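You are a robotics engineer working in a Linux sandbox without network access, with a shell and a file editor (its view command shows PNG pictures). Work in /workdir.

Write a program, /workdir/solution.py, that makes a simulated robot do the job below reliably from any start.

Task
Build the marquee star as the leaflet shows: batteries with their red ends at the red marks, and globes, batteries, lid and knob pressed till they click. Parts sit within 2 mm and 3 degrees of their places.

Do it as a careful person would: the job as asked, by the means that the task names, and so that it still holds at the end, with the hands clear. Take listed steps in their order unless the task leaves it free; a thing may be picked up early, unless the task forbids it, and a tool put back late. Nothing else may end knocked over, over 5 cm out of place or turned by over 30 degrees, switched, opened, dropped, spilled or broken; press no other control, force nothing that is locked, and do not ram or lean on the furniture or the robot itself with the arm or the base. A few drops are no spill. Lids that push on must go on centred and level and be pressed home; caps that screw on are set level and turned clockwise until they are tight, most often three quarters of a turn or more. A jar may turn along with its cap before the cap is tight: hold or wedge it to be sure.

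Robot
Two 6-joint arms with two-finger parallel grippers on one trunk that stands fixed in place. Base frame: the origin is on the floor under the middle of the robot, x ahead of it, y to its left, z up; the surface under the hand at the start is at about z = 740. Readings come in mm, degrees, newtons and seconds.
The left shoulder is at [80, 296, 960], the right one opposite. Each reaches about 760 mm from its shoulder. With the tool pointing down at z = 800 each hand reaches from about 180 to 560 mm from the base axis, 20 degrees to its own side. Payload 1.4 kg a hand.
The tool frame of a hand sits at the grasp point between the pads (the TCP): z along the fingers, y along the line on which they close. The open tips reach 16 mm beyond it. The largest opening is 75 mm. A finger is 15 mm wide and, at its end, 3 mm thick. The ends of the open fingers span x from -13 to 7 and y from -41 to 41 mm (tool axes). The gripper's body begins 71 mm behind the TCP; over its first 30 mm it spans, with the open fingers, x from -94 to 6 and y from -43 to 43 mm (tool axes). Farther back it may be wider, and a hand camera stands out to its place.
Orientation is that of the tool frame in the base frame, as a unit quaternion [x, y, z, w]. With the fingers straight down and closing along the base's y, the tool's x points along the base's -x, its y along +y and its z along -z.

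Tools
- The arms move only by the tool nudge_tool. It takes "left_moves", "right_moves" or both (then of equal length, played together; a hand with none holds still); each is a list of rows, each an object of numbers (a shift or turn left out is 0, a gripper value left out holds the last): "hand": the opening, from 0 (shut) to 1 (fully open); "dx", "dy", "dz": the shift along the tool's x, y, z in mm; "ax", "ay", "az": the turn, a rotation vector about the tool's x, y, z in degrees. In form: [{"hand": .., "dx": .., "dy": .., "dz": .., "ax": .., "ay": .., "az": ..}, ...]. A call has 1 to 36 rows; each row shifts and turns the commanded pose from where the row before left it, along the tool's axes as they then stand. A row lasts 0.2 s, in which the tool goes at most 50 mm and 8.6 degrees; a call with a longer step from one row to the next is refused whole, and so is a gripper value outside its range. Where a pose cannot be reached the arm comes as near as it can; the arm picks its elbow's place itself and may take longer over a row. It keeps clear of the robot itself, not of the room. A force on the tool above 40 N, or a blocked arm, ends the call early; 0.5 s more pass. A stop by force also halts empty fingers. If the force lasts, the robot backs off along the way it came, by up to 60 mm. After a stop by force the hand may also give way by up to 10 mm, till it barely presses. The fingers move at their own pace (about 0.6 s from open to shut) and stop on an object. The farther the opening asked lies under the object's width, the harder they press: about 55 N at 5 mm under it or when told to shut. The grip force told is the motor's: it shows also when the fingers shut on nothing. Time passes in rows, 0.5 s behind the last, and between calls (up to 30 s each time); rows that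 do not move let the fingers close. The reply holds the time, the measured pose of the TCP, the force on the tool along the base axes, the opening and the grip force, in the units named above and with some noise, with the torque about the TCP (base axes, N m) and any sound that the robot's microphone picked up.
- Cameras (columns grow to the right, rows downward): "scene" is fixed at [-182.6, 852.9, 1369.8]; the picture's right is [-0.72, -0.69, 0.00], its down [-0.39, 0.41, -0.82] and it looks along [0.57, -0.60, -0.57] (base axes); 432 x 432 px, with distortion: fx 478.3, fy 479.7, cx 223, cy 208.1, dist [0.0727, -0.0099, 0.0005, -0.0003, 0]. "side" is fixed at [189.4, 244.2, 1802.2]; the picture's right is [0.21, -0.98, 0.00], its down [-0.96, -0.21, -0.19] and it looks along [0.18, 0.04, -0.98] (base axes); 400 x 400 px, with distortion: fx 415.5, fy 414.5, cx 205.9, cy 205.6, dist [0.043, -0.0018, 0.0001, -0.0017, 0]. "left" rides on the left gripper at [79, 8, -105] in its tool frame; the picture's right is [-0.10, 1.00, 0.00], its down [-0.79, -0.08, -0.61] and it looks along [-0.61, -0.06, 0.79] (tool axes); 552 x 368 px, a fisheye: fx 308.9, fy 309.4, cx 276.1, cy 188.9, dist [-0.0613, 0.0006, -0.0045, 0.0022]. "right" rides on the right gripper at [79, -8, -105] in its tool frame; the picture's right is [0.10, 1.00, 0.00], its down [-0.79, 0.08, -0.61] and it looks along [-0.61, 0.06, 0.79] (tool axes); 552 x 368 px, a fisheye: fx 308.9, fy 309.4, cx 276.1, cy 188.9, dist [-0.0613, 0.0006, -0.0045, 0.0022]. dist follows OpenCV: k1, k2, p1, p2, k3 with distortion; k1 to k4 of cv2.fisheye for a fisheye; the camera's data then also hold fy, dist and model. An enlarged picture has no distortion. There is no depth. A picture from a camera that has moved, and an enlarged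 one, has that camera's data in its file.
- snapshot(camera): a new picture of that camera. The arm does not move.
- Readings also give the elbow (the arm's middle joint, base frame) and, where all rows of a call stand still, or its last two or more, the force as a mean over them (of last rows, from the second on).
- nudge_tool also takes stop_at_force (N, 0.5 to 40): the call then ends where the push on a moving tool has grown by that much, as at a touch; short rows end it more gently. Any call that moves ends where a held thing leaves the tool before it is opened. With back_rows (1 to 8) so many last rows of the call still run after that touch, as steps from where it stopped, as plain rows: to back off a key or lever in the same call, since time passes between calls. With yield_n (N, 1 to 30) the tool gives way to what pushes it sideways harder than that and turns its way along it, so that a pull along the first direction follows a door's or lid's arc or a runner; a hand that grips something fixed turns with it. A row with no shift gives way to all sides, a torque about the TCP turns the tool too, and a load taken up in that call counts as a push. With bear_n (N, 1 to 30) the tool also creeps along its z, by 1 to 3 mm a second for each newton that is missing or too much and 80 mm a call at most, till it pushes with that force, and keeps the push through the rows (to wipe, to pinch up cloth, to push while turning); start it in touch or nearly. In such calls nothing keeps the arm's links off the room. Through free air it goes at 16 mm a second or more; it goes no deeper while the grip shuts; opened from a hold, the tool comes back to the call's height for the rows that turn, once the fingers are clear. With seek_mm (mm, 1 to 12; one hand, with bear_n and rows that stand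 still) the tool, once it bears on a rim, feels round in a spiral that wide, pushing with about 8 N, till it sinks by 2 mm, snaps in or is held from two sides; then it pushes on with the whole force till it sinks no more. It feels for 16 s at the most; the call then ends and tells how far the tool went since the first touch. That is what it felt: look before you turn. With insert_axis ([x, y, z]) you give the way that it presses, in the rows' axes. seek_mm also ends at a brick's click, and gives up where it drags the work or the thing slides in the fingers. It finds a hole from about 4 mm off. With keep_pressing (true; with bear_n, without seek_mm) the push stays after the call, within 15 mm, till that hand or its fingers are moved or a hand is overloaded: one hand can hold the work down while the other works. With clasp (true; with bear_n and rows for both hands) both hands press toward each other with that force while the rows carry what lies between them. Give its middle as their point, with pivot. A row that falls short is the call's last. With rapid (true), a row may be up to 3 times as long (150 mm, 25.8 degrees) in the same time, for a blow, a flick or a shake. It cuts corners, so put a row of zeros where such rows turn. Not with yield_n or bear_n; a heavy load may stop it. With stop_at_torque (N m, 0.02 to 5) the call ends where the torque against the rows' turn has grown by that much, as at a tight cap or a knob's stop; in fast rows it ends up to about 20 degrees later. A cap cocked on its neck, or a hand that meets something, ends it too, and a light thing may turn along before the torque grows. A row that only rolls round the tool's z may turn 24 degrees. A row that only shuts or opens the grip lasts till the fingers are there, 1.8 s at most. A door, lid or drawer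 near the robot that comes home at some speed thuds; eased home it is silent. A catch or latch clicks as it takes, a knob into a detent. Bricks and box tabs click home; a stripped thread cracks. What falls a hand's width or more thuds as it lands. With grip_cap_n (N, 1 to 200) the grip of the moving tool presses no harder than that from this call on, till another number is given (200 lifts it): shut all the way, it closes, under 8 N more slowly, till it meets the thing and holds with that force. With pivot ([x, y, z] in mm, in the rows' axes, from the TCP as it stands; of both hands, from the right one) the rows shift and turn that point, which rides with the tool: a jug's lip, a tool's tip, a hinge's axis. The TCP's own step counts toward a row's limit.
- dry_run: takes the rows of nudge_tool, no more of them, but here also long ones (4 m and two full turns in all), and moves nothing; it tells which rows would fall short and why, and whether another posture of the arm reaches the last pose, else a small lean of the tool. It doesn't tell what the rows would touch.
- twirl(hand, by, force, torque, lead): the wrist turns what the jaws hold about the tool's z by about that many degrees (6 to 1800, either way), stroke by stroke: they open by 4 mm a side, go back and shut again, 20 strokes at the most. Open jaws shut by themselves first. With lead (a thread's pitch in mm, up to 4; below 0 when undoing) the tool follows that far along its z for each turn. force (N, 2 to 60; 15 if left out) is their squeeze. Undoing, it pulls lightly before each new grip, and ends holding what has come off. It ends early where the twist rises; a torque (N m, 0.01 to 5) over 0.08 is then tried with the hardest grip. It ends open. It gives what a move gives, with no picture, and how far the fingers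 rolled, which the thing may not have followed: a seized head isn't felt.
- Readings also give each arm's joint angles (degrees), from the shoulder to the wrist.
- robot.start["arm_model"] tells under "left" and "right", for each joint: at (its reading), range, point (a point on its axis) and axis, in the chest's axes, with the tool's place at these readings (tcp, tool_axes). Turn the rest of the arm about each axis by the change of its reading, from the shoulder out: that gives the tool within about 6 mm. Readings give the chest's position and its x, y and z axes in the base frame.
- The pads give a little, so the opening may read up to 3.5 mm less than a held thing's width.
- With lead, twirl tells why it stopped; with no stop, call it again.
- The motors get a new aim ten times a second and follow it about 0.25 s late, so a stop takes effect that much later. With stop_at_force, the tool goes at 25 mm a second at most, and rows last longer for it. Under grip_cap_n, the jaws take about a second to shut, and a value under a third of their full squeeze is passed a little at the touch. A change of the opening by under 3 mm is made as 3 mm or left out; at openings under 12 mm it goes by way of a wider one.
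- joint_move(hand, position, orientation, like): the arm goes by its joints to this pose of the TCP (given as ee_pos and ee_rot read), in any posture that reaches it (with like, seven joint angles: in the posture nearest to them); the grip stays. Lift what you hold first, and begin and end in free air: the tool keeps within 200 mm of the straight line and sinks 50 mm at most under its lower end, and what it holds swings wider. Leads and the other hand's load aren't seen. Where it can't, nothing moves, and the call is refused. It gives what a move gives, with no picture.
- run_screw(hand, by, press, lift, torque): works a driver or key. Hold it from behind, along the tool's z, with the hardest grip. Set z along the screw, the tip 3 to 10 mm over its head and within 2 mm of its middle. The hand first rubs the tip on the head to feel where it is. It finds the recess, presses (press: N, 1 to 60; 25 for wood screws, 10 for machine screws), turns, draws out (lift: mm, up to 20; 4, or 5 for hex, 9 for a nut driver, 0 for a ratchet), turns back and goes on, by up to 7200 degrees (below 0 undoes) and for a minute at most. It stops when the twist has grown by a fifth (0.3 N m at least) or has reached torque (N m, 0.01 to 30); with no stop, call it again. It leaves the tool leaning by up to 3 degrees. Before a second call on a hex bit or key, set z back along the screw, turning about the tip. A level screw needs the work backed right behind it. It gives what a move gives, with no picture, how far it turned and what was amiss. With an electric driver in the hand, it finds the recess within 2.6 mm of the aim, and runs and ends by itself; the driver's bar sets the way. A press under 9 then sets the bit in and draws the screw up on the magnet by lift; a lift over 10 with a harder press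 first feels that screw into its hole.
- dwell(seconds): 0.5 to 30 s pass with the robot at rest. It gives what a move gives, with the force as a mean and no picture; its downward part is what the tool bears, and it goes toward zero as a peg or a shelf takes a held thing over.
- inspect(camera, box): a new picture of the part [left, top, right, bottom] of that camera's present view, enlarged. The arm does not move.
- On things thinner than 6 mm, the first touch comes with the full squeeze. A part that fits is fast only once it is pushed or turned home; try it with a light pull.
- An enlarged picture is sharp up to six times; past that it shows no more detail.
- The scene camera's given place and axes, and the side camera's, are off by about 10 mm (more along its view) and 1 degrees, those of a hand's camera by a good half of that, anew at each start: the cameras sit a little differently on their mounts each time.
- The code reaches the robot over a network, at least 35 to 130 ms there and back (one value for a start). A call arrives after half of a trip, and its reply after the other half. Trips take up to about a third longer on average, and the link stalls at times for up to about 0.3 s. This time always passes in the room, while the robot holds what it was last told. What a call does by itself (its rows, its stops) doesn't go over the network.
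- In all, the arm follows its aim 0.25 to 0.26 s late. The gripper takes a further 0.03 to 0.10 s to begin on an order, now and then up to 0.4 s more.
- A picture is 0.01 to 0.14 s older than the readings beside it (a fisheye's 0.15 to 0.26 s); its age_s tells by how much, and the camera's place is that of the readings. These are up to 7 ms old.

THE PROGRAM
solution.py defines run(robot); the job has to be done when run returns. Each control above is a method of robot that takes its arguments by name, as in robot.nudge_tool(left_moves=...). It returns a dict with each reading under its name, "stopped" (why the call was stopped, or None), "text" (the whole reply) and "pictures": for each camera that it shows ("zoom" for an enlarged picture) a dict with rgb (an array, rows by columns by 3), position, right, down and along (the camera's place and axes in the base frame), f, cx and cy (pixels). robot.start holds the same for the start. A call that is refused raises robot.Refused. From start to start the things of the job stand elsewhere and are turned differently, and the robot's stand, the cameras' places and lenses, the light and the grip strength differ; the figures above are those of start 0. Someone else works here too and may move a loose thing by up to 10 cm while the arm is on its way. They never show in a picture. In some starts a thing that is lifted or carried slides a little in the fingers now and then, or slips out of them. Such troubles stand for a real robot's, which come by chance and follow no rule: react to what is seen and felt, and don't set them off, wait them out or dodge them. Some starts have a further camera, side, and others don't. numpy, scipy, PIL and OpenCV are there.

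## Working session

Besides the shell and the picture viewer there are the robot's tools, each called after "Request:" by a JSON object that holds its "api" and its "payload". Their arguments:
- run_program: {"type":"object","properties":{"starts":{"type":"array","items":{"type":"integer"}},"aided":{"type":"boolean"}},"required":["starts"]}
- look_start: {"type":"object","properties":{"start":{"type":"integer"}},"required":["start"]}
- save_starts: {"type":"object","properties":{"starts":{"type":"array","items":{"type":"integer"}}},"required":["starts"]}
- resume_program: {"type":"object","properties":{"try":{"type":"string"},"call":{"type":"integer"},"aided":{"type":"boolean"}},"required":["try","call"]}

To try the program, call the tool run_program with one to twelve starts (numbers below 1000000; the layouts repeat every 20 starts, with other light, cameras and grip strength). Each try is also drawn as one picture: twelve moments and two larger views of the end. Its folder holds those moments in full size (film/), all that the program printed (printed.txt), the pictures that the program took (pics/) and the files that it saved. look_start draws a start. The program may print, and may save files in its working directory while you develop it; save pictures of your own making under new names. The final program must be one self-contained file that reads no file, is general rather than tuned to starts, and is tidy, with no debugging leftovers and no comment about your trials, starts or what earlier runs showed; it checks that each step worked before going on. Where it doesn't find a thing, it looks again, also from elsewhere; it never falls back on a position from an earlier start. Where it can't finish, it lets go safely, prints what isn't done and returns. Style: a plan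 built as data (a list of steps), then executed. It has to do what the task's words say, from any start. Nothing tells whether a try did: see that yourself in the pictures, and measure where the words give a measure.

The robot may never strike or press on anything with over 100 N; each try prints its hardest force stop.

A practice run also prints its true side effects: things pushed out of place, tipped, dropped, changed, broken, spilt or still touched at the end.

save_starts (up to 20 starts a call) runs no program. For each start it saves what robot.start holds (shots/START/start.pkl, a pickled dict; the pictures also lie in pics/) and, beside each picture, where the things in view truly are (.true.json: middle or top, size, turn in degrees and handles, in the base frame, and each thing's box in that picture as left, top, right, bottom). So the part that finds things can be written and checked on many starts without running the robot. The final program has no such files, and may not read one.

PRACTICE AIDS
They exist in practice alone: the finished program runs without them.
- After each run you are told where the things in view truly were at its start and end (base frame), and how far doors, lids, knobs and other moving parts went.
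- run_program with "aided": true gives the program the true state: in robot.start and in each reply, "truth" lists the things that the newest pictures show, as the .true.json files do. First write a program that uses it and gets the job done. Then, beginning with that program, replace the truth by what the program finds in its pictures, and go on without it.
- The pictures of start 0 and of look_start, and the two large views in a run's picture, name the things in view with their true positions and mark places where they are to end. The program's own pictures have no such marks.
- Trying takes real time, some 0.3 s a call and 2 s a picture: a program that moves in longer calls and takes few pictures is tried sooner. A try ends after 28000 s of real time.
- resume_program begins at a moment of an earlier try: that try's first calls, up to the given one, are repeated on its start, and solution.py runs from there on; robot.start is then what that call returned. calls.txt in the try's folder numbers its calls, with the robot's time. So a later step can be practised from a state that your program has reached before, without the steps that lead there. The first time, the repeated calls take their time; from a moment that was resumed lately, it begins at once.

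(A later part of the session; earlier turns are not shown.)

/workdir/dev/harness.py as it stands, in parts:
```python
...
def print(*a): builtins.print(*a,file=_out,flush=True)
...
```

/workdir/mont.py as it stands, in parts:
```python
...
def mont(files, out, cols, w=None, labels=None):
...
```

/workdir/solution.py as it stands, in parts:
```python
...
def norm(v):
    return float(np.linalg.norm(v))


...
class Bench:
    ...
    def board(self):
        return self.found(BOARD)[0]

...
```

```bash
cd /workdir && cat > chk038.py <<'EOF'
import numpy as np
# board(x,y,yaw), liner, rim, globes (w,p,w,w,p), batteries, lid, knob
E={
312:((471,265,-93),(500,273,-21),(489,270,51),[(452,234),(511,212),(455,298),(551,261),(516,314)],[(371,284,-92),(388,283,-93),(353,285,-93)],(371,284,-93),(368,224)),
313:((354,201,-89),(383,193,-161),(390,201,-89),[(336,232),(398,150),(337,169),(434,202),(396,253)],[(253,213,-89),(271,213,-89),(235,213,-89)],(253,213,-89),(254,153)),
314:((444,234,-89),(479,235,-89),(462,229,128),[(524,236),(485,286),(427,202),(425,265),(488,184)],[(342,246,-88),(360,246,-88),(324,245,-88)],(342,246,-88),(344,186)),
315:((420,136,-89),(449,145,-17),(449,146,-17),[(403,104),(462,188),(402,167),(500,138),(464,86)],[(319,148,-89),(301,148,-89),(337,149,-89)],(319,148,-89),(320,88)),
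316:((327,167,-87),(345,163,129),(344,162,129),[(308,198),(367,221),(310,135),(407,171),(372,118)],[(225,177,-87),(243,177,-88),(207,176,-88)],(225,177,93),(228,117)),
317:((345,220,-94),(364,225,50),(374,228,-21),[(325,190),(384,166),(424,215),(329,253),(390,269)],[(227,242,-93),(245,241,-93),(263,240,-94)],(245,241,86),(241,181)),
318:((364,196,-86),(381,203,59),(393,188,-158),[(348,163),(410,148),(343,226),(443,202),(402,250)],[(279,203,-86),(262,202,-86),(244,200,-86)],(262,202,-86),(266,142)),
319:((441,68,-86),(458,75,58),(477,71,-86),[(426,35),(480,122),(421,99),(521,74),(487,20)],[(357,76,-86),(339,75,-86),(321,74,-86)],(339,75,-86),(344,15)),
301:((341,159,-98),(357,152,118),(370,165,-26),[(420,148),(375,103),(318,131),(327,193),(390,204)],[(242,188,-98),(260,185,-98),(224,190,-98)],(242,188,-98),(234,128)),
303:((468,95,-91),(496,86,-163),(497,85,-163),[(450,63),(510,43),(548,94),(451,127),(511,146)],[(349,110,-89),(385,109,-90),(367,110,-91)],(367,110,90),(367,50)),
305:((353,127,-89),(388,127,-89),(381,137,-17),[(334,158),(396,76),(335,94),(432,129),(394,179)],[(251,138,-88),(269,139,-89),(233,138,-88)],(251,138,-89),(253,78)),
311:((421,50,-98),(448,37,-170),(437,42,118),[(500,39),(470,95),(399,21),(407,84),(456,-7)],[(305,80,-98),(340,75,-98),(322,77,-97)],(322,77,-98),(314,18)),
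}
def R(a): a=np.radians(a); return np.array([[np.cos(a),-np.sin(a)],[np.sin(a),np.cos(a)]])
w=lambda a,p:(a+p/2)%p-p/2
for s,(B,L,M,G,Bt,Lid,K) in E.items():
    c=np.mean(G,0); Rb=R(B[2])
    loc=lambda p:Rb.T@(np.array(p[:2],float)-c)
    lin=np.array(L[:2])-R(L[2])@[0,9.5]; rim=np.array(M[:2])-R(M[2])@[0,10.2]
    g=[(round(np.hypot(*loc(p)),1),round(np.degrees(np.arctan2(*loc(p)[::-1])))) for p in G]
    print(s,'liner %.1f mm %d deg'%(np.linalg.norm(lin-c),w(L[2]-B[2],72)),'rim %.1f mm %d deg'%(np.linalg.norm(rim-c),w(M[2]-B[2],72)),
      'pink at',sorted([g[1][1],g[4][1]]),'r',min(x[0] for x in g),max(x[0] for x in g),'bat',[tuple(loc(b).round().astype(int).tolist()) for b in sorted(Bt)],[b[2]-B[2] for b in Bt],'lid',loc(Lid).round(),w(Lid[2]-B[2],180),'knob',loc(K).round())
EOF
python3 chk038.py; grep -n "^PLAN" -A32 solution.py; ls start0/pics
```

```text
312 liner 0.5 mm 0 deg rim 0.2 mm 0 deg pink at [18, 162] r 53.7 54.2 bat [(-14, -145), (-14, -127), (-13, -110)] [1, 0, 0] lid [ -14. -127.] 0.0 knob [  46. -127.]
313 liner 0.8 mm 0 deg rim 0.5 mm 0 deg pink at [18, 162] r 53.8 54.2 bat [(-14, -145), (-14, -127), (-14, -109)] [0, 0, 0] lid [ -14. -127.] 0.0 knob [  46. -127.]
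314 liner 0.4 mm 0 deg rim 0.7 mm 1 deg pink at [19, 163] r 53.6 54.2 bat [(-13, -146), (-14, -128), (-13, -110)] [1, 1, 1] lid [ -14. -128.] 1.0 knob [  46. -127.]
315 liner 0.7 mm 0 deg rim 0.4 mm 0 deg pink at [18, 162] r 53.6 54.1 bat [(-14, -145), (-14, -127), (-14, -109)] [0, 0, 0] lid [ -14. -127.] 0.0 knob [  46. -127.]
316 liner 0.6 mm 0 deg rim 0.9 mm 0 deg pink at [18, 162] r 53.6 54.4 bat [(-15, -145), (-15, -127), (-14, -109)] [0, -1, -1] lid [ -15. -127.] 0.0 knob [  45. -127.]
317 liner 0.9 mm 0 deg rim 0.1 mm 1 deg pink at [18, 163] r 53.7 54.3 bat [(-13, -145), (-14, -127), (-14, -109)] [1, 1, 0] lid [ -14. -127.] 0.0 knob [  47. -126.]
318 liner 0.3 mm 1 deg rim 0.3 mm 0 deg pink at [19, 162] r 53.7 54.1 bat [(-12, -145), (-13, -127), (-13, -110)] [0, 0, 0] lid [ -13. -127.] 0.0 knob [  47. -127.]
319 liner 0.9 mm 0 deg rim 0.3 mm 0 deg pink at [18, 162] r 53.6 54.4 bat [(-14, -145), (-14, -127), (-14, -109)] [0, 0, 0] lid [ -14. -127.] 0.0 knob [  46. -127.]
301 liner 0.9 mm 0 deg rim 0.5 mm 0 deg pink at [18, 162] r 53.6 54.6 bat [(-14, -145), (-15, -127), (-14, -109)] [0, 0, 0] lid [ -15. -127.] 0.0 knob [  46. -127.]
303 liner 0.9 mm 0 deg rim 0.2 mm 0 deg pink at [18, 163] r 53.8 54.2 bat [(-13, -145), (-13, -127), (-12, -109)] [2, 1, 0] lid [ -13. -127.] 1.0 knob [  47. -126.]
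305 liner 0.5 mm 0 deg rim 0.2 mm 0 deg pink at [18, 162] r 53.8 54.5 bat [(-13, -145), (-13, -127), (-14, -109)] [1, 0, 1] lid [ -13. -127.] 0.0 knob [  47. -126.]
311 liner 0.1 mm 0 deg rim 0.6 mm 0 deg pink at [18, 162] r 53.8 54.5 bat [(-14, -145), (-13, -127), (-14, -109)] [0, 0, 1] lid [ -13. -127.] 0.0 knob [  47. -127.]
1985:PLAN = [
1986-    Step(1, 'glitter liner over the sockets', LINER, pose([0, 0, 11.4]), clicks=False),
1987-    Step(2, 'rim round the liner', RIM, pose([0, 0, 5]), clicks=False),
1988-    Step(3, 'white globe at the top', WHITE_GLOBE, pose([*SOCKETS[0], 31.5])),
1989-    Step(3, 'pink globe on the left', PINK_GLOBE, pose([*SOCKETS[1], 31.5])),
1990-    Step(3, 'pink globe on the right', PINK_GLOBE, pose([*SOCKETS[2], 31.5])),
1991-    Step(3, 'white globe at the lower left', WHITE_GLOBE, pose([*SOCKETS[3], 31.5])),
1992-    Step(3, 'white globe at the lower right', WHITE_GLOBE, pose([*SOCKETS[4], 31.5])),
1993-    Step(4, 'middle battery', BATTERY, pose([*SLOTS[1], 14.5]), loose=8),
1994-    Step(4, 'upper battery', BATTERY, pose([*SLOTS[0], 14.5]), loose=8),
1995-    Step(4, 'lower battery', BATTERY, pose([*SLOTS[2], 14.5]), loose=8),
1996-    Step(5, 'battery lid', LID, pose([*SLOTS[1], 16])),
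1997-    Step(6, 'dimmer knob', KNOB, pose([*SHAFT, 11.2])),
1998-]
1999-
2000-
2001-def run(robot):
2002-    builder, to_do = Builder(robot), list(PLAN)
2003-    try:
2004-        if not persist('looking round', builder.survey):
2005-            raise Trouble('the things cannot be made out')
2006-        while to_do:
2007-            step = builder.carry_out([step for step in to_do if step.stage == to_do[0].stage])
2008-            to_do.remove(step)
2009-            print(f'done: {step.title}')
2010-    except Exception as trouble:      # whatever it is, the hands must still let go
2011-        print(f'stopped: {trouble}')
2012-        print('not done: ' + ', '.join(step.title for step in to_do))
2013-    persist('withdrawing', builder.withdraw)
000_left.json
000_left.png
000_right.json
000_right.png
000_scene.json
000_scene.png
000_side.json
000_side.png
```

```bash
cd /workdir && ls runs/038_start314/pics | grep png | tail -50 | tr '\n' ' '; tail -90 runs/038_start314/calls.txt | cut -c1-100 | grep -n "snapshot\|inspect" | tail -30; cat mont.py
```

```text
213_zoom.png 223_zoom.png 229_zoom.png 236_zoom.png 242_zoom.png 243_zoom.png 248_zoom.png 253_zoom.png 254_zoom.png 258_zoom.png 269_zoom.png 275_zoom.png 283_zoom.png 290_zoom.png 291_zoom.png 293_zoom.png 304_zoom.png 309_zoom.png 320_zoom.png 325_zoom.png 332_zoom.png 337_zoom.png 338_zoom.png 341_zoom.png 351_zoom.png 356_zoom.png 357_zoom.png 359_zoom.png 364_zoom.png 365_zoom.png 374_zoom.png 379_zoom.png 380_zoom.png 382_zoom.png 387_zoom.png 388_zoom.png 395_zoom.png 401_zoom.png 402_zoom.png 404_zoom.png 409_zoom.png 410_zoom.png 417_zoom.png 423_zoom.png 424_zoom.png 427_zoom.png 436_zoom.png 442_zoom.png 443_zoom.png 445_zoom.png 5:319 729.2 s inspect
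6:320 729.5 s inspect
14:328 745.3 s inspect
19:333 757.6 s inspect
20:334 757.9 s inspect
22:336 761.1 s inspect
27:341 769.9 s inspect
28:342 770.1 s inspect
35:349 784.2 s inspect
40:354 796.4 s inspect
41:355 796.8 s inspect
43:357 800.1 s inspect
48:362 808.8 s inspect
49:363 809.1 s inspect
56:370 824.4 s inspect
61:375 837.9 s inspect
62:376 838.3 s inspect
65:379 844.3 s inspect
74:388 860.6 s inspect
79:393 874.9 s inspect
80:394 875.1 s inspect
82:396 878.2 s inspect
import sys, cv2, numpy as np
def mont(files, out, cols, w=None, labels=None):
    ims=[cv2.imread(f) if isinstance(f,str) else f for f in files]
    if w: ims=[cv2.resize(i,(w,int(i.shape[0]*w/i.shape[1])),interpolation=cv2.INTER_AREA if w<i.shape[1] else cv2.INTER_CUBIC) for i in ims]
    H=max(i.shape[0] for i in ims); W=max(i.shape[1] for i in ims)
    rows=(len(ims)+cols-1)//cols
    M=np.zeros((rows*H,cols*W,3),np.uint8)
    for k,i in enumerate(ims):
        r,c=divmod(k,cols); M[r*H:r*H+i.shape[0],c*W:c*W+i.shape[1]]=i
        lab=labels[k] if labels else (files[k].split('/')[-1][:-4] if isinstance(files[k],str) else str(k))
        cv2.putText(M,lab,(c*W+3,r*H+14),cv2.FONT_HERSHEY_SIMPLEX,0.5,(0,255,255),1,cv2.LINE_AA)
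    cv2.imwrite(out,M)
if __name__=='__main__':
    mont(sys.argv[4:],sys.argv[1],int(sys.argv[2]),int(sys.argv[3]) or None)
```

```bash
cd /workdir && P=runs/038_start314/pics; python3 mont.py v/a.png 3 430 $P/337_zoom.png $P/356_zoom.png $P/379_zoom.png $P/387_zoom.png $P/401_zoom.png $P/409_zoom.png $P/423_zoom.png $P/442_zoom.png $P/445_zoom.png
```

```text
(no output)
```

View /workdir/v/a.png

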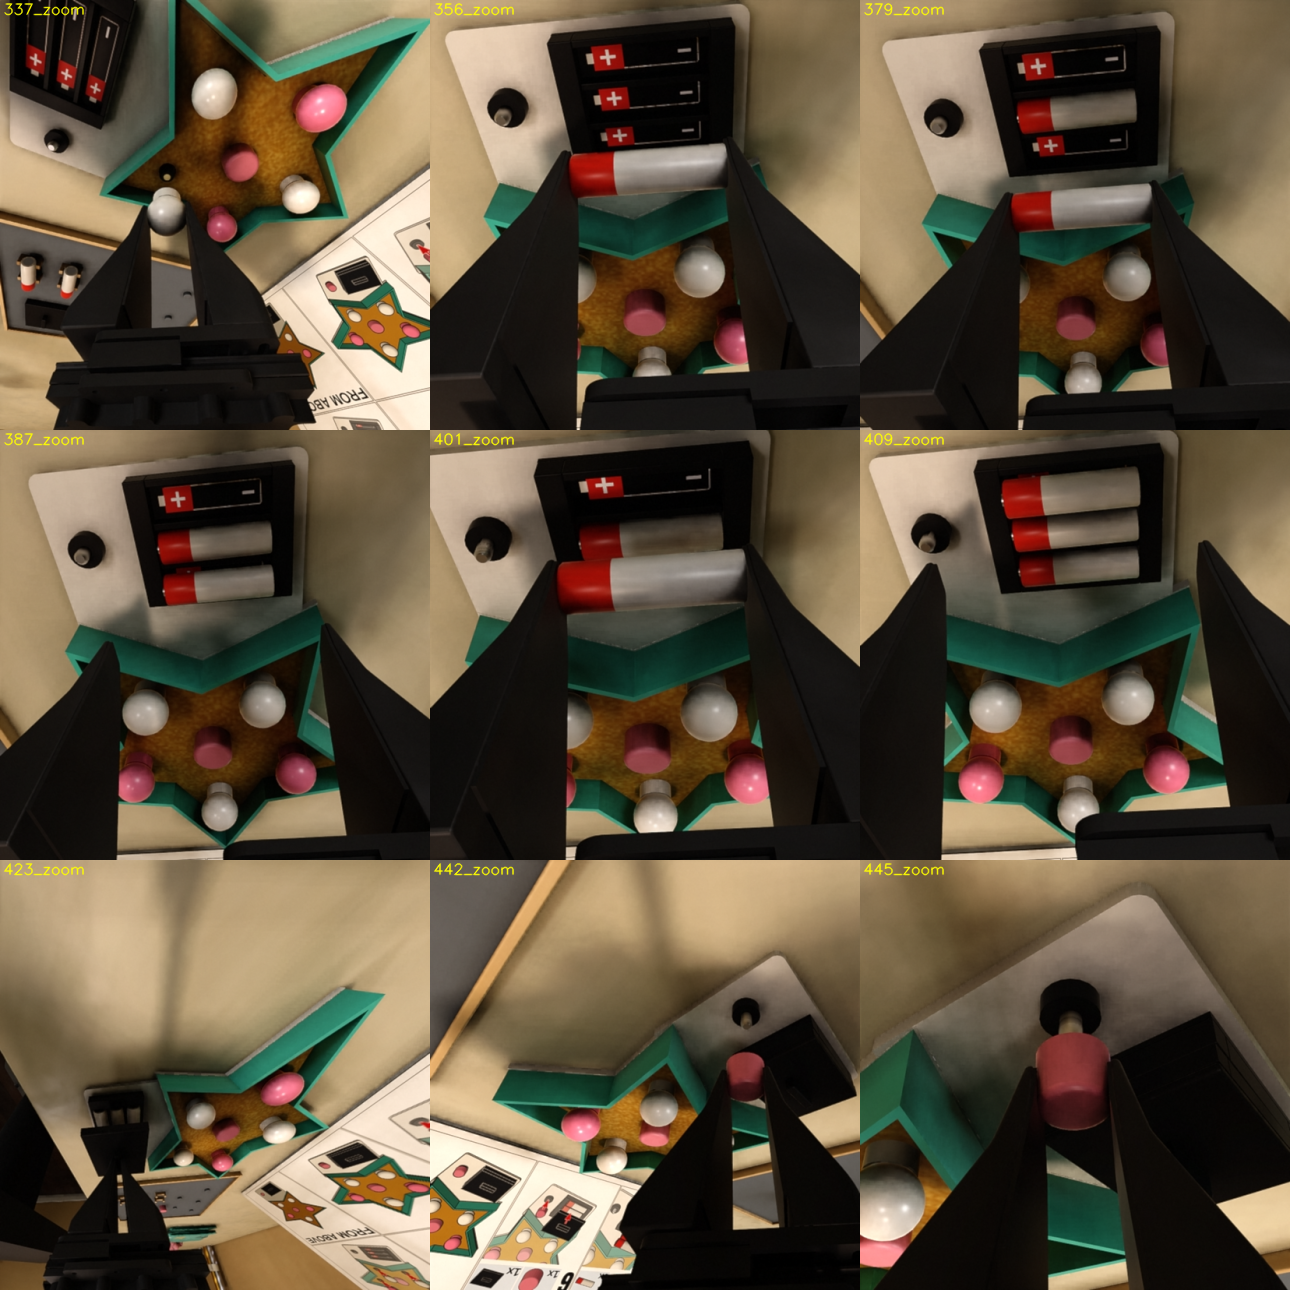

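```bash
cd /workdir && sed -n 400,860p solution.py
```

```text
            for width in reach * np.array([0.6, 0.4, 0.3, 0.25]):
                miss = misses(x)
                weight = worth / (1 + (miss / width) ** 2) ** 2 / (0.3 + 0.08 * reach) ** 2
                stiffness = slopes.T @ (weight[:, None] * slopes) + prior
                x = x - np.linalg.solve(stiffness, slopes.T @ (weight * miss) + prior @ x)
        good = (np.abs(misses(x)) < max(1.3, 0.25 * scale)) & (quality > 0.2)
        self.place, self.share, self.length = frame @ twist(x) @ after, float(good.mean()), 4.0 * len(outline) / scale
        self.support, self.hue_miss = (2 * self.share - 1) * self.length, outline.hue_miss()


def sharp_edges(view, blur):
    """For 16 directions, the steps of tone that are crisp. The soft edge of a shadow doesn't count."""
    fine, coarse = ([cv2.Sobel(cv2.GaussianBlur(tone(view.image), (0, 0), width), -1, *order, scale=blur / 3)
                     for order in ((1, 0), (0, 1))] for width in (blur, 3.5 * blur))
    dx, dy = (a - b for a, b in zip(fine, coarse))
    crisp = np.linalg.norm(np.hypot(*fine), axis=-1) > np.linalg.norm(np.hypot(*coarse), axis=-1)
    size, maps = np.linalg.norm(np.hypot(dx, dy), axis=-1) + 1e-4, []
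    for cos, sin in polar(1, np.arange(16) * 180 / 16).T.tolist():
        step = np.linalg.norm(dx * cos + dy * sin, axis=-1)
        maps.append(cv2.dilate(step * (step / size) ** 10 * crisp, disc(round(1.5 * blur))))
    return np.array(maps)


def neck_evidence(view, centre, paint, axes, hidden):
    """For each way that the axis of a globe may point, how much of its neck's outline the picture shows (mm).

    The neck must have the globe's hue, and if it points toward the camera it must show its dark bore.
    """
    def at(points):
        columns, rows = np.moveaxis(np.clip(view.project(points) + 0.5, 0, view.size - 1).astype(int), -1, 0)
        return rows, columns

    sight, scale = unit(centre), norm(view.project(centre + swing(UP, centre)[:, 0]) - view.project(centre))
    across, facing = np.cross(axes, sight), axes @ sight
    across /= np.linalg.norm(across, axis=1)[:, None] + 1e-9
    frames = np.stack([-axes, across, np.cross(axes, across) * -np.sign(facing)[:, None]], 1)
    side = np.array([(depth, NECK, 0) for depth in np.arange(8, NECK_END, 1.5)])
    end = [(NECK_END, *polar(NECK, a)) for a in range(0, 181, 10)]
    points = centre + np.r_[side, end, side[::-1] * [1, -1, 1]] @ frames
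    along, middles = np.diff(view.project(points), axis=1), (points[:, 1:] + points[:, :-1]) / 2
    beyond = np.linalg.norm(np.cross(middles, sight), axis=-1) / (middles @ sight) * norm(centre) > BALL + 0.7
    turns = np.rint(np.arctan2(along[..., 0], -along[..., 1]) / np.pi * 16).astype(int) % 16
    step, tones = sharp_edges(view, max(1.0, 0.2 * scale))[(turns, *at(middles))], tone(view.image)
    inside = at(0.87 * middles + 0.13 * (centre - 10 * axes[:, None]))
    alien = np.clip(5 * np.linalg.norm(hue(tones[inside] - tone(PAINTS[paint])), axis=-1) - 1.5, 0, 1)
    grain = max(np.median(step[beyond]), 0.01)
    worth = (step / (step + 4 * grain) - 0.36 - 0.7 * alien) * beyond * ~hidden[at(middles)]
    face = at(centre + np.array([(NECK_END, *polar(r, a)) for r in (4, 7.4) for a in range(0, 360, 45)]) @ frames)
    light = tones[face].mean(-1)
    darker = (np.clip(light[:, 8:] - light[:, :8], -0.5, 0.5) - 0.2) * ~(hidden[face][:, 8:] | hidden[face][:, :8])
    bore = 30 * darker.mean(1) * np.clip(4 * facing - 0.5, 0, 1)
    return (worth * np.linalg.norm(along, axis=-1)).sum(1) / scale + bore


def scan(view, camera, solids, period, floor, backdrop, hidden, count):
    """Likely poses of a model that lies level anywhere in the picture, by laying its plan over a plan view."""
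    size = max(norm(s.middle[:2]) + s.radius for s in solids)
    cell = float(np.clip(size / 30, 1.3, 4.0))
    above = View({'rgb': np.zeros((1000, 1000, 3)), 'f': 1e4, 'cx': 500, 'cy': 500})
    plan = Outline(above, solids, pose([0, 0, 5e3], rx(180)), backdrop=backdrop, spacing=max(4, size / 4))
    low = plan.points[:, 2] < plan.points[:, 2].min() + 25
    points, normals, steps = plan.points[low], plan.normals[low] * [1, -1], plan.steps[low]
    height = floor + points[:, 2].mean()

    corner = np.maximum(camera[:2, 3] - 520, WORKTOP[0])
    shape = ((np.minimum(camera[:2, 3] + 520, WORKTOP[1]) - corner) / cell).astype(int)
    ground = np.concatenate([corner + cell * np.moveaxis(np.indices(shape), 0, -1), np.full((*shape, 1), height)], -1)
    pixels = view.project(apply(inv(camera), ground))
    clear = view.holds(pixels, 2)
    clear[clear] = ~hidden[tuple(pixels[clear].astype(int).T[::-1])]
    if not clear.any():
        return []
    window = tuple(slice(i.min(), i.max() + 1) for i in np.nonzero(clear))
    ground, pixels, clear = ground[window], pixels[window], cv2.erode(clear[window].astype(np.uint8), np.ones((5, 5)))
    tones = cv2.GaussianBlur(tone(view.colours(pixels)), (0, 0), 1.2)
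    slopes = [cv2.Sobel(tones, -1, *order, scale=0.45) for order in ((0, 1), (1, 0))]
    pad = int(size / cell) + 2
    expected, sort = np.unique(steps.round(3), axis=0, return_inverse=True)

    @functools.cache
    def field(kind, eighth):
        dx, dy = polar(1, 22.5 * eighth).astype(np.float32)
        return np.pad(likeness(-dx * slopes[0] - dy * slopes[1], expected[kind]) * clear, pad)

    yaws = np.linspace(0, period, int(np.ceil(period / max(4, 170 * cell / size))), endpoint=False) if period else [0]
    scores = np.zeros((len(yaws), *clear.shape), np.float32)
    for score, yaw in zip(scores, yaws):
        R = rz(yaw)[:2, :2]
        for (i, j), normal, kind in zip(np.rint(points[:, :2] @ R.T / cell).astype(int) + pad, normals @ R.T, sort):
            score += field(kind, round(heading(normal) / 22.5) % 16)[i:i + len(clear), j:j + clear.shape[1]]
    best = scores.max(0) / len(points)
    peaks = np.argwhere((best >= cv2.dilate(best, np.ones((9, 9)))) & (best > 0.12))
    peaks = sorted(peaks, key=lambda p: -best[tuple(p)])[:count]
    return [pose([*ground[i, j, :2], floor], rz(yaws[scores[:, i, j].argmax()])) for i, j in peaks]


# ----------------------------------------------------------------------------
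# The things of the job and the hand (mm)
# ----------------------------------------------------------------------------

TABLE = 740.0
WORKTOP = np.array([[-60.0, -700.0], [850.0, 850.0]])
PLINTH = (161.0, 860.0)     # the front and the top of the robot's own stand
FELT = 6.0
STAR_POINTS = (90, 162, 18, 234, 306)
SOCKETS = [polar(54, a) for a in STAR_POINTS]
SLOTS = [(-14, y) for y in (-109, -127, -145)]
SHAFT = (45.9, -126.8)
BALL, NECK, NECK_END = 12.3, 8.9, 17.6
CRADLES = [(-60, y) for y in (-99, -55, -11)]


def star(tip, notch, bottom, top, paint):
    return [prism([(0, 0), polar(notch, a - 36), polar(tip, a), polar(notch, a + 36)], bottom, top, paint)
            for a in STAR_POINTS]


def backboard():
    """x across the star, y toward its top point; the battery box lies below the star, its red marks toward +x."""
    solids = star(108.3, 57.4, 4.7, 5, 'board') + star(99.7, 52.9, 5, 11.4, 'board')
    solids += [prism([(-56, -70), (64, -70), (64, -155), (62.5, -158.4), (59, -159.8), (-51, -159.8), (-54.5, -158.4),
                      (-56, -155)], 4.7, 5, 'board'),
               block((-50, 50), (-71, -40), (4.7, 5), 'board')]
    for at in SOCKETS:
        solids += [lathe([(5.8, 11.4), (5.8, 19.8), (4.7, 21.8)], 'black', pose([*at, 0])),
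                   lathe([(2.26, 21), (2.26, 24.2)], 'lamp', pose([*at, 0]))]
    xs, ys = np.array([-48.9, 20.9]), np.array([-155.2, -98.5])
    solids.append(block(xs, ys, (5, 7.6), 'black'))
    for end, inward in enumerate((1, -1)):
        solids += [block((xs[end], xs[end] + 8.9 * inward), ys, (5, 16), 'black'),
                   block(xs, (ys[end], ys[end] + 2.9 * inward), (5, 16), 'black'),
                   block(xs, (-127 + 8 * inward, -127 + 10 * inward), (5, 14), 'black', False)]
    for _, y in SLOTS:
        solids += [block((-6.1, 6.2), (y - 5.2, y + 5.2), (7, 7.7), 'red'),
                   block((-19, -11), (y - 5, y + 5), (12.5, 12.8), 'black', False)]
        solids += [block((x - dx, x + dx), (y - dy, y + dy), (7, 7.75), 'white')
                   for x, dx, dy in ((0, 3.1, 0.6), (0, 0.6, 3.1), (-30.4, 3, 0.6))]
    return solids + [lathe([(7.9, 5), (7.9, 11.2)], 'black', pose([*SHAFT, 0])),
                     lathe([(3, 11), (3, 18), (2, 20)], 'black', pose([*SHAFT, 0]), False)]


def tray():
    """The inner walls lie in shade, so the dark felt seems to reach up to the top of the frame."""
    solids = [block((-124, 124), (-134, 134), (0, FELT), 'felt', False)]
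    for k in (-1, 1):
        solids += [block((124 * k, 130 * k), (-140, 140), (11.9, 12), 'table'),
                   block((-130, 130), (134 * k, 140 * k), (11.9, 12), 'table'),
                   block((124 * k, 125 * k), (-134, 134), (FELT, 11.9), 'felt', False),
                   block((-124, 124), (134 * k, 135 * k), (FELT, 11.9), 'felt', False)]
    return solids


def holders():
    """The pegs for the globes and the cradles for the batteries, in their tray's frame."""
    pegs = [lathe([(4.5, FELT), (4.5, 11)], 'felt', pose([x, y, 0]))
            for x, y in ((-70, 95), (0, 95), (70, 95), (-35, 40), (35, 40))]
    return pegs + [block((x + dx - 3, x + dx + 3), (y + 7.5 * k, y + 11.5 * k), (FELT, 18), 'wood')
                   for x, y in CRADLES for dx in (-14, 14) for k in (-1, 1)]


def stand():
    """The block on which the liner lies, in the middle of its tray."""
    return [block((-18, 18), (-18, 18), (FELT, 26), 'wood')]


def liner():
    holes = [lathe([(7.6, 2), (7.6, 2.55)], 'black', pose([*at, 0]), False) for at in SOCKETS]
    return star(99.4, 52.6, 0, 2.5, 'gold') + holes + [lathe([(12, 2.5), (12, 17), (10.8, 18.5)], 'pink')]


def rim():
    return [prism([polar(107.8, a), polar(57.3, a + k), polar(53.8, a + k), polar(101.3, a)], 0, 26, 'teal')
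            for a in STAR_POINTS for k in (-36, 36)]


def globe(paint):
    return [Ball(BALL, paint), lathe([(NECK, -6), (NECK, -NECK_END)], paint)]


def battery():
    along = pose(R=ry(90))
    return [lathe([(7.1, -25), (7.1, 9.8)], 'white', along), lathe([(7.1, 9.8), (7.1, 23.5)], 'red', along),
            lathe([(2.6, 23.5), (2.6, 25)], 'steel', along, False)]


def lid():
    return [block((-35, 35), (-28.5, 28.5), (0, 8.3), 'black'), block((-13, 13), (-3, 3), (8, 18), 'black')]


def knob():
    return [lathe([(9, 0), (9, 14.7), (7.7, 16)], 'pink')]


def leaflet():
    return [Solid([(x, y, z) for x in (-210, 210) for y, z in ((0, 0), (3, 0), (134, 265), (137, 265))], 'paper')]


def shirt():
    return [block((-92, 92), (-112, 112), (0, 42), 'mint')]


# The hand in the tool's frame, as sections: z, the ends in x and the ends in y (a finger's from its pad).
OPEN = 75.0
FINGER = [(16.1, -7.1, 6.5, -0.15, 2.3), (-5, -25.5, 6.5, 0.3, 6.2), (-30, -53, 6.5, 0, 16), (-44, -94, 6.5, 0, 25),
          (-65, -94, 6.5, 0, 25)]
PALM = [(-52, -94, 8, -45, 45), (-100, -94, 8, -45, 45)]
WRIST = [(-100, -88, 0, -44, 44), (-270, -88, 0, -44, 44)]
CAMERA = [(-103, 80, 86, -20, 20), (-119, 60, 100, -20, 20), (-140, 0, 88, -20, 20)]


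def tapered(sections, side=1, traced=False):
    rings = [[(x, side * y, z) for x in (x0, x1) for y in (y0, y1)] for z, x0, x1, y0, y1 in sections]
    return [Solid(a + b, 'hand', traced and a is rings[0]) for a, b in zip(rings, rings[1:])]


def lattice(sections, spacing, side=1):
    """Points on the skin of a tapered body."""
    points = []
    for a, b in itertools.pairwise(np.array(sections, float)):
        for z, x0, x1, y0, y1 in np.linspace(a, b, int(np.abs(b - a).max() / spacing) + 2):
            xs, ys = (np.linspace(u, v, int((v - u) / (2 * spacing)) + 2) for u, v in ((x0, x1), (y0, y1)))
            points += [(x, side * y, z) for x in xs for y in ys if x in (x0, x1) or y in (y0, y1)]
    return np.unique(points, axis=0)


FINGERS = {side: tapered(FINGER, side, True) for side in (-1, 1)}
FINGER_POINTS = {side: np.r_[lattice(FINGER[:2], 4, side), lattice(FINGER[1:4], 10, side)] for side in (-1, 1)}
BODY = tapered(PALM)
BODY_POINTS = np.r_[lattice(PALM, 25), lattice(WRIST, 45), lattice(CAMERA, 20)]
KNUCKLE = np.array([(100, y, -30) for y in (-30, 0, 30)])      # a motor that stands out from the wrist, in its frame
SIGHT_LINE = np.linspace([79, 0, -105], [12, 0, 20], 16)
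PLINTH_BODY = [block((-160, PLINTH[0] + 4), (-450, 450), (TABLE, PLINTH[1]), 'black', False)], np.eye(4)


def hand_bodies(tool, width):
    return [(FINGERS[side], tool @ pose([0, side * width / 2, 0])) for side in (-1, 1)] + [(BODY, tool)]


def hand_points(width):
    return np.concatenate([FINGER_POINTS[side] + [0, side * width / 2, 0] for side in (-1, 1)] + [BODY_POINTS])


# ----------------------------------------------------------------------------
# Kinematics, for one set of joint angles or for many at once
# ----------------------------------------------------------------------------

SIDES = {'left': -1, 'right': 1}
SHOULDERS = {name: np.array([60.0, -300.0 * side, 960.0]) for name, side in SIDES.items()}
JOINT_LIMITS = np.array([[-120, -30, 24, -86, 15, -114], [120, 115, 165, 86, 165, 114]], float)
SHOULDER_OFFSET, UPPER_ARM, WRIST_LINK = 20.0, 264.0, 74.0
FOREARM, FOREARM_BEND = np.hypot(245, 60), np.arctan2(60, 245)
WRIST_TO_TOOL = np.array([44.0, 0.0, 166.3])


def wrist_at(name, joints):
    """The pose of the link that carries the last two joints, with x pointing outward."""
    q = np.radians(joints).T
    yaw, forearm, pitch = SIDES[name] * q[0], q[1] + q[2] - FOREARM_BEND, q[1] + q[2] + q[3] - np.pi
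    out = SHOULDER_OFFSET + UPPER_ARM * np.sin(q[1]) + FOREARM * np.sin(forearm) - WRIST_LINK * np.sin(pitch)
    up = UPPER_ARM * np.cos(q[1]) + FOREARM * np.cos(forearm) - WRIST_LINK * np.cos(pitch)
    T = np.zeros((*np.shape(yaw), 4, 4))
    T[..., :3, :3] = Rotation.from_euler('ZY', np.stack([yaw, pitch], -1)).as_matrix()
    T[..., :3, 3] = SHOULDERS[name] + np.stack([out * np.cos(yaw), out * np.sin(yaw), up], -1)
    T[..., 3, 3] = 1
    return T


def tool_at(name, joints):
    T, bend = wrist_at(name, joints), SIDES[name] * ([90, 0] - joints[..., 4:])
    T[..., :3, :3] = T[..., :3, :3] @ Rotation.from_euler('XZ', bend, degrees=True).as_matrix() @ DOWN
    return shifted(T, T[..., :3, :3] @ WRIST_TO_TOOL)


def joints_for(name, T):
    """Beyond its reach the arm comes out stretched, which lies outside the joint limits."""
    side, R = SIDES[name], T[..., :3, :3]
    x, y, z = (T[..., :3, 3] - R @ WRIST_TO_TOOL - SHOULDERS[name]).T
    yaw = np.arctan2(y, x)
    M = Rotation.from_rotvec(np.multiply.outer(-yaw, UP)).as_matrix() @ R @ DOWN
    pitch, roll = np.arctan2(M[..., 0, 2], M[..., 2, 2]), -np.arcsin(np.clip(M[..., 1, 2], -1, 1))
    spin = np.arctan2(M[..., 1, 0], M[..., 1, 1])
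    out, up = np.hypot(x, y) - SHOULDER_OFFSET + WRIST_LINK * np.sin(pitch), z + WRIST_LINK * np.cos(pitch)
    elbow = np.arccos(np.clip((out ** 2 + up ** 2 - UPPER_ARM ** 2 - FOREARM ** 2) / (2 * UPPER_ARM * FOREARM), -1, 1))
    second = np.arctan2(out, up) - np.arctan2(FOREARM * np.sin(elbow), UPPER_ARM + FOREARM * np.cos(elbow))
    third = elbow + FOREARM_BEND
    return np.degrees(np.stack([side * yaw, second, third, pitch + np.pi - second - third,
                                np.pi / 2 - side * roll, -side * spin], -1))


def jacobian(name, joints, point=(0, 0, 0)):
    """The shift (mm) of a point that rides with the tool for a degree of each joint."""
    nudged = joints[..., None, :] + 0.01 * np.eye(7, 6)
    points = (tool_at(name, nudged.reshape(-1, 6)) @ [*point, 1])[:, :3].reshape(*nudged.shape[:-1], 3)
    return (points[..., :6, :] - points[..., 6:, :]).swapaxes(-1, -2) / 0.01


def sag(joints):
    """What the links droop beyond the motors' readings under their own weight (degrees)."""
    q = np.radians(joints)
    return np.multiply.outer(np.sin(q[..., 1]), [0, 0.57, 0, 0, 0, 0]) + np.multiply.outer(
        np.sin(q[..., 1:4].sum(-1)), [0, 0, 0.3, 0.8, 0, 0])


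def raised(T, height):
    return shifted(T, height * UP)


# ----------------------------------------------------------------------------
# What is known of the things, and how the hand can get at them
# ----------------------------------------------------------------------------

HOVER = 40.0
SLACK = 9.0         # how much wider than a part the fingers open
TIP = np.array([0, 0, 16.0])


def grasps(width, spots, depths, leans=range(-36, 37, 6), skews=(0,), cost=0.0):
    """Tool poses in a part's frame: each spot (a pose) lies between the pads, a depth beyond the TCP.

    Each comes with the part's width there and what it costs beyond a plain grasp.
    """
    return [(width, spot @ pose(R=ry(lean) @ DOWN @ rz(skew)) @ pose([0, 0, -depth]),
             cost + abs(skew) / 12 + (abs(lean) > 120))
            for spot in spots for depth in depths for lean in leans for skew in skews]


def spun(at, angles):
    return np.array([pose(at, rz(angle)) for angle in angles])


def wall_spots():
    notch = polar(55.5, 54)
    walls = [unit(polar(104.5, 54 + k) - notch) for k in (-36, 36)]
    return [spot for wall in walls for along in (20, 28)
            for spot in spun([*(notch + along * wall), 20], heading(wall) + np.array([0, 180]))]


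class Kind:
    """period is the turn about z after which it looks the same, 0 for round things; rest the height of its origin
    over what it lies on; entry the height over its seat at which it begins to go in."""

    def __init__(self, name, solids, period=360, rest=0.0, entry=0.0, holds=()):
        self.name, self.solids, self.period, self.rest, self.entry = name, solids, period, rest, entry
        self.widths, self.grasps, self.costs = (np.array([hold[k] for hold in holds]) for k in range(3))
        self.twins = spun((0, 0, 0), np.arange(0, 360, period or 10))
        self.points = np.concatenate([solid.points for solid in solids])
        self.radius = np.linalg.norm(self.points[:, :2], axis=1).max()
        self.small = self.radius < 60
        top = spun((0, 0, self.points[:, 2].max()), (90, 270))
        self.pushes = np.array([tool for _, tool, _ in grasps(0, top, [TIP[2]])])


BOARD = Kind('backboard', backboard())
TRAY = Kind('tray', tray(), 180)
HOLDERS = Kind('holders', holders())
STAND = Kind('stand', stand())
LEAFLET = Kind('leaflet', leaflet())
SHIRT = Kind('shirt', shirt(), 180)
FAR_HALF = Kind('far half', [Solid([(x, y, z) for x, z in ((470, 0), (850, 0), (600, 270), (850, 270))
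                                    for y in (-300, 650)], 'white')])
LINER = Kind('liner', liner(), 72, entry=13, holds=grasps(24, spun((0, 0, 12), range(0, 72, 12)), [11]))
RIM = Kind('rim', rim(), 72, entry=9.5, holds=grasps(3.6, wall_spots(), [10]))
GLOBES = PINK_GLOBE, WHITE_GLOBE = [
    Kind(f'{paint} globe', globe(paint), 0, 12.3, 8, grasps(24.6, [np.eye(4)], [9, 12], range(-180, 180, 5))
         + grasps(24.6, [np.eye(4)], [12], [-130, -110, -90, -70, -50, 50, 70, 90, 110, 130], (-30, -15, 15, 30))
         + grasps(29.9, [pose([0, 0, -2.65], rx(angle)) for angle in (90, -90)], [12], [0], cost=1))
    for paint in ('pink', 'white')]
BATTERY = Kind('battery', battery(), 360, 7.1, 8.5,
               grasps(50, spun((0, 0, 0), (90, 270)), [12]) + grasps(50, spun((0, 0, 0), (90, 270)), [14], cost=1)
               + grasps(14.2, spun((0, 0, 0), (0, 180)), [12.5], cost=6))
LID = Kind('lid', lid(), 180, entry=6,
           holds=grasps(6, spun((0, 0, 15), [0]), [12, 14]) + grasps(26, spun((0, 0, 15), [90]), [12, 14]))
KNOB = Kind('knob', knob(), 0, entry=9, holds=grasps(18, spun((0, 0, 10), [0]), [10, 13]))
SUPPORTS = (BOARD, TRAY)
FIXTURES = (*SUPPORTS, LEAFLET)


class Thing:
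    """seat is its pose on the backboard once it is built in, origin the tool's pose when it was last picked up,
    and pushed how often it was pushed since. necks tells what the pictures show for each direction of a globe's axis.
    """

    def __init__(self, kind, place):
        self.kind, self.place, self.seat, self.origin, self.necks = kind, place, None, None, None
        self.pushed = 0

    @property
    def position(self):
        return self.place[:3, 3]

    @property
    def body(self):
        return self.kind.solids, self.place


def cells(points):
    """Indices into the height map, which has a cell for each square millimetre."""
    index = np.clip(np.rint(points[..., :2] - WORKTOP[0]), 0, WORKTOP[1] - WORKTOP[0] - 1).astype(np.int32)
    return index[..., 0], index[..., 1]


@functools.lru_cache(64)
def relief(kind, place_bytes):
    """The heights of a thing's solids, each with the window of the height map that it covers."""
    place, patches = np.frombuffer(place_bytes).reshape(4, 4), []
    for solid in kind.solids:
        window = tuple(slice(max(i.min() - 1, 0), i.max() + 1) for i in cells(apply(place, solid.points)))
        x, y = np.mgrid[window]
        eyes = apply(inv(place), np.stack([x + WORKTOP[0, 0], y + WORKTOP[0, 1], np.full(x.shape, 2e3)], -1))
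        patches.append((window, 2e3 - solid.depths(eyes, -place[2, :3])))
    return patches


def disc(radius):
    return (np.hypot(*np.mgrid[-radius:radius + 1, -radius:radius + 1]) <= radius + 0.3).astype(np.uint8)


class Ground:
    """The height of whatever stands on the table."""

    def __init__(self, things):
        self.heights = {0: np.full((WORKTOP[1] - WORKTOP[0]).astype(int), TABLE, np.float32)}
        for thing in things:
            for window, heights in relief(thing.kind, thing.place.tobytes()):
                self.heights[0][window] = np.maximum(self.heights[0][window], heights)

    def under(self, points, margin=0):
        if margin not in self.heights:
            self.heights[margin] = cv2.dilate(self.heights[0], disc(margin))
        return self.heights[margin][cells(points)]

    def gaps(self, tools, points, margins):
        """For each margin and tool pose, how high the tool's points pass over what lies within that margin."""
        placed = carried(tools, points)
        return [(placed[..., 2] - self.under(placed, margin)).min(1) for margin in margins]

    def wrist_gap(self, arm, joints):
        return self.gaps(wrist_at(arm.name, joints), KNUCKLE, (8,))[0]


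def carried(frames, points):
    return points @ frames[:, :3, :3].transpose(0, 2, 1) + frames[:, None, :3, 3]


def body_gap(tools, points):
    """How far the tool's points stay from the robot's own stand and shoulders."""
    x, y, z = np.moveaxis(carried(tools, points), -1, 0)
    return np.minimum(np.maximum(x - PLINTH[0], z - PLINTH[1]), np.hypot(x - 60, np.abs(y) - 300) - 44).min(1)


def strain(arm, tools, width, ground, spare=0.0, pressing=False):
    """How awkward each tool pose is; inf where the arm can't take it or the hand would hit something.

    A plan keeps something to spare for the corrections that come with a closer look; with less than nothing
    to spare the fingertips may touch down. To press, the arm must be able to aim well beyond the pose.
    """
    flat, points, least, spare = tools.reshape(-1, 4, 4), hand_points(width), 2 * spare - 0.5, max(spare, 0)
    costs, tilt = np.full(len(flat), np.inf), np.degrees(np.arccos(np.clip(-flat[:, 2, 2], -1, 1)))
    left = np.flatnonzero((tilt < 56 - 5 * spare) & (np.abs(flat[:, 2, 1]) < 0.3 - 0.1 * spare))
    if len(left):
        joints = arm.joints_for(flat[left])
```

```bash
cd /workdir && cat > bm.py <<'EOF'
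import glob,cv2,numpy as np,sys
from mont import mont
fs=[];lab=[]
for d in sorted(glob.glob(f'runs/{sys.argv[1]}_start*')):
    P=sorted(glob.glob(d+'/pics/*_zoom.png'))
    best=[]
    for p in P[-26:]:
        i=cv2.imread(p).astype(float); b,g,r=i[...,0],i[...,1],i[...,2]
        m=((r>4*g+10)&(r>4*b+10)&(r>60)).astype(np.uint8)
        best.append((m.sum(),p))
    p=max(best)[1]; fs.append(p); lab.append(d[-3:]+' '+p[-12:-9])
mont(fs,'v/a.png',4,320,lab)
EOF
python3 bm.py 038
```

```text
(no output)
```

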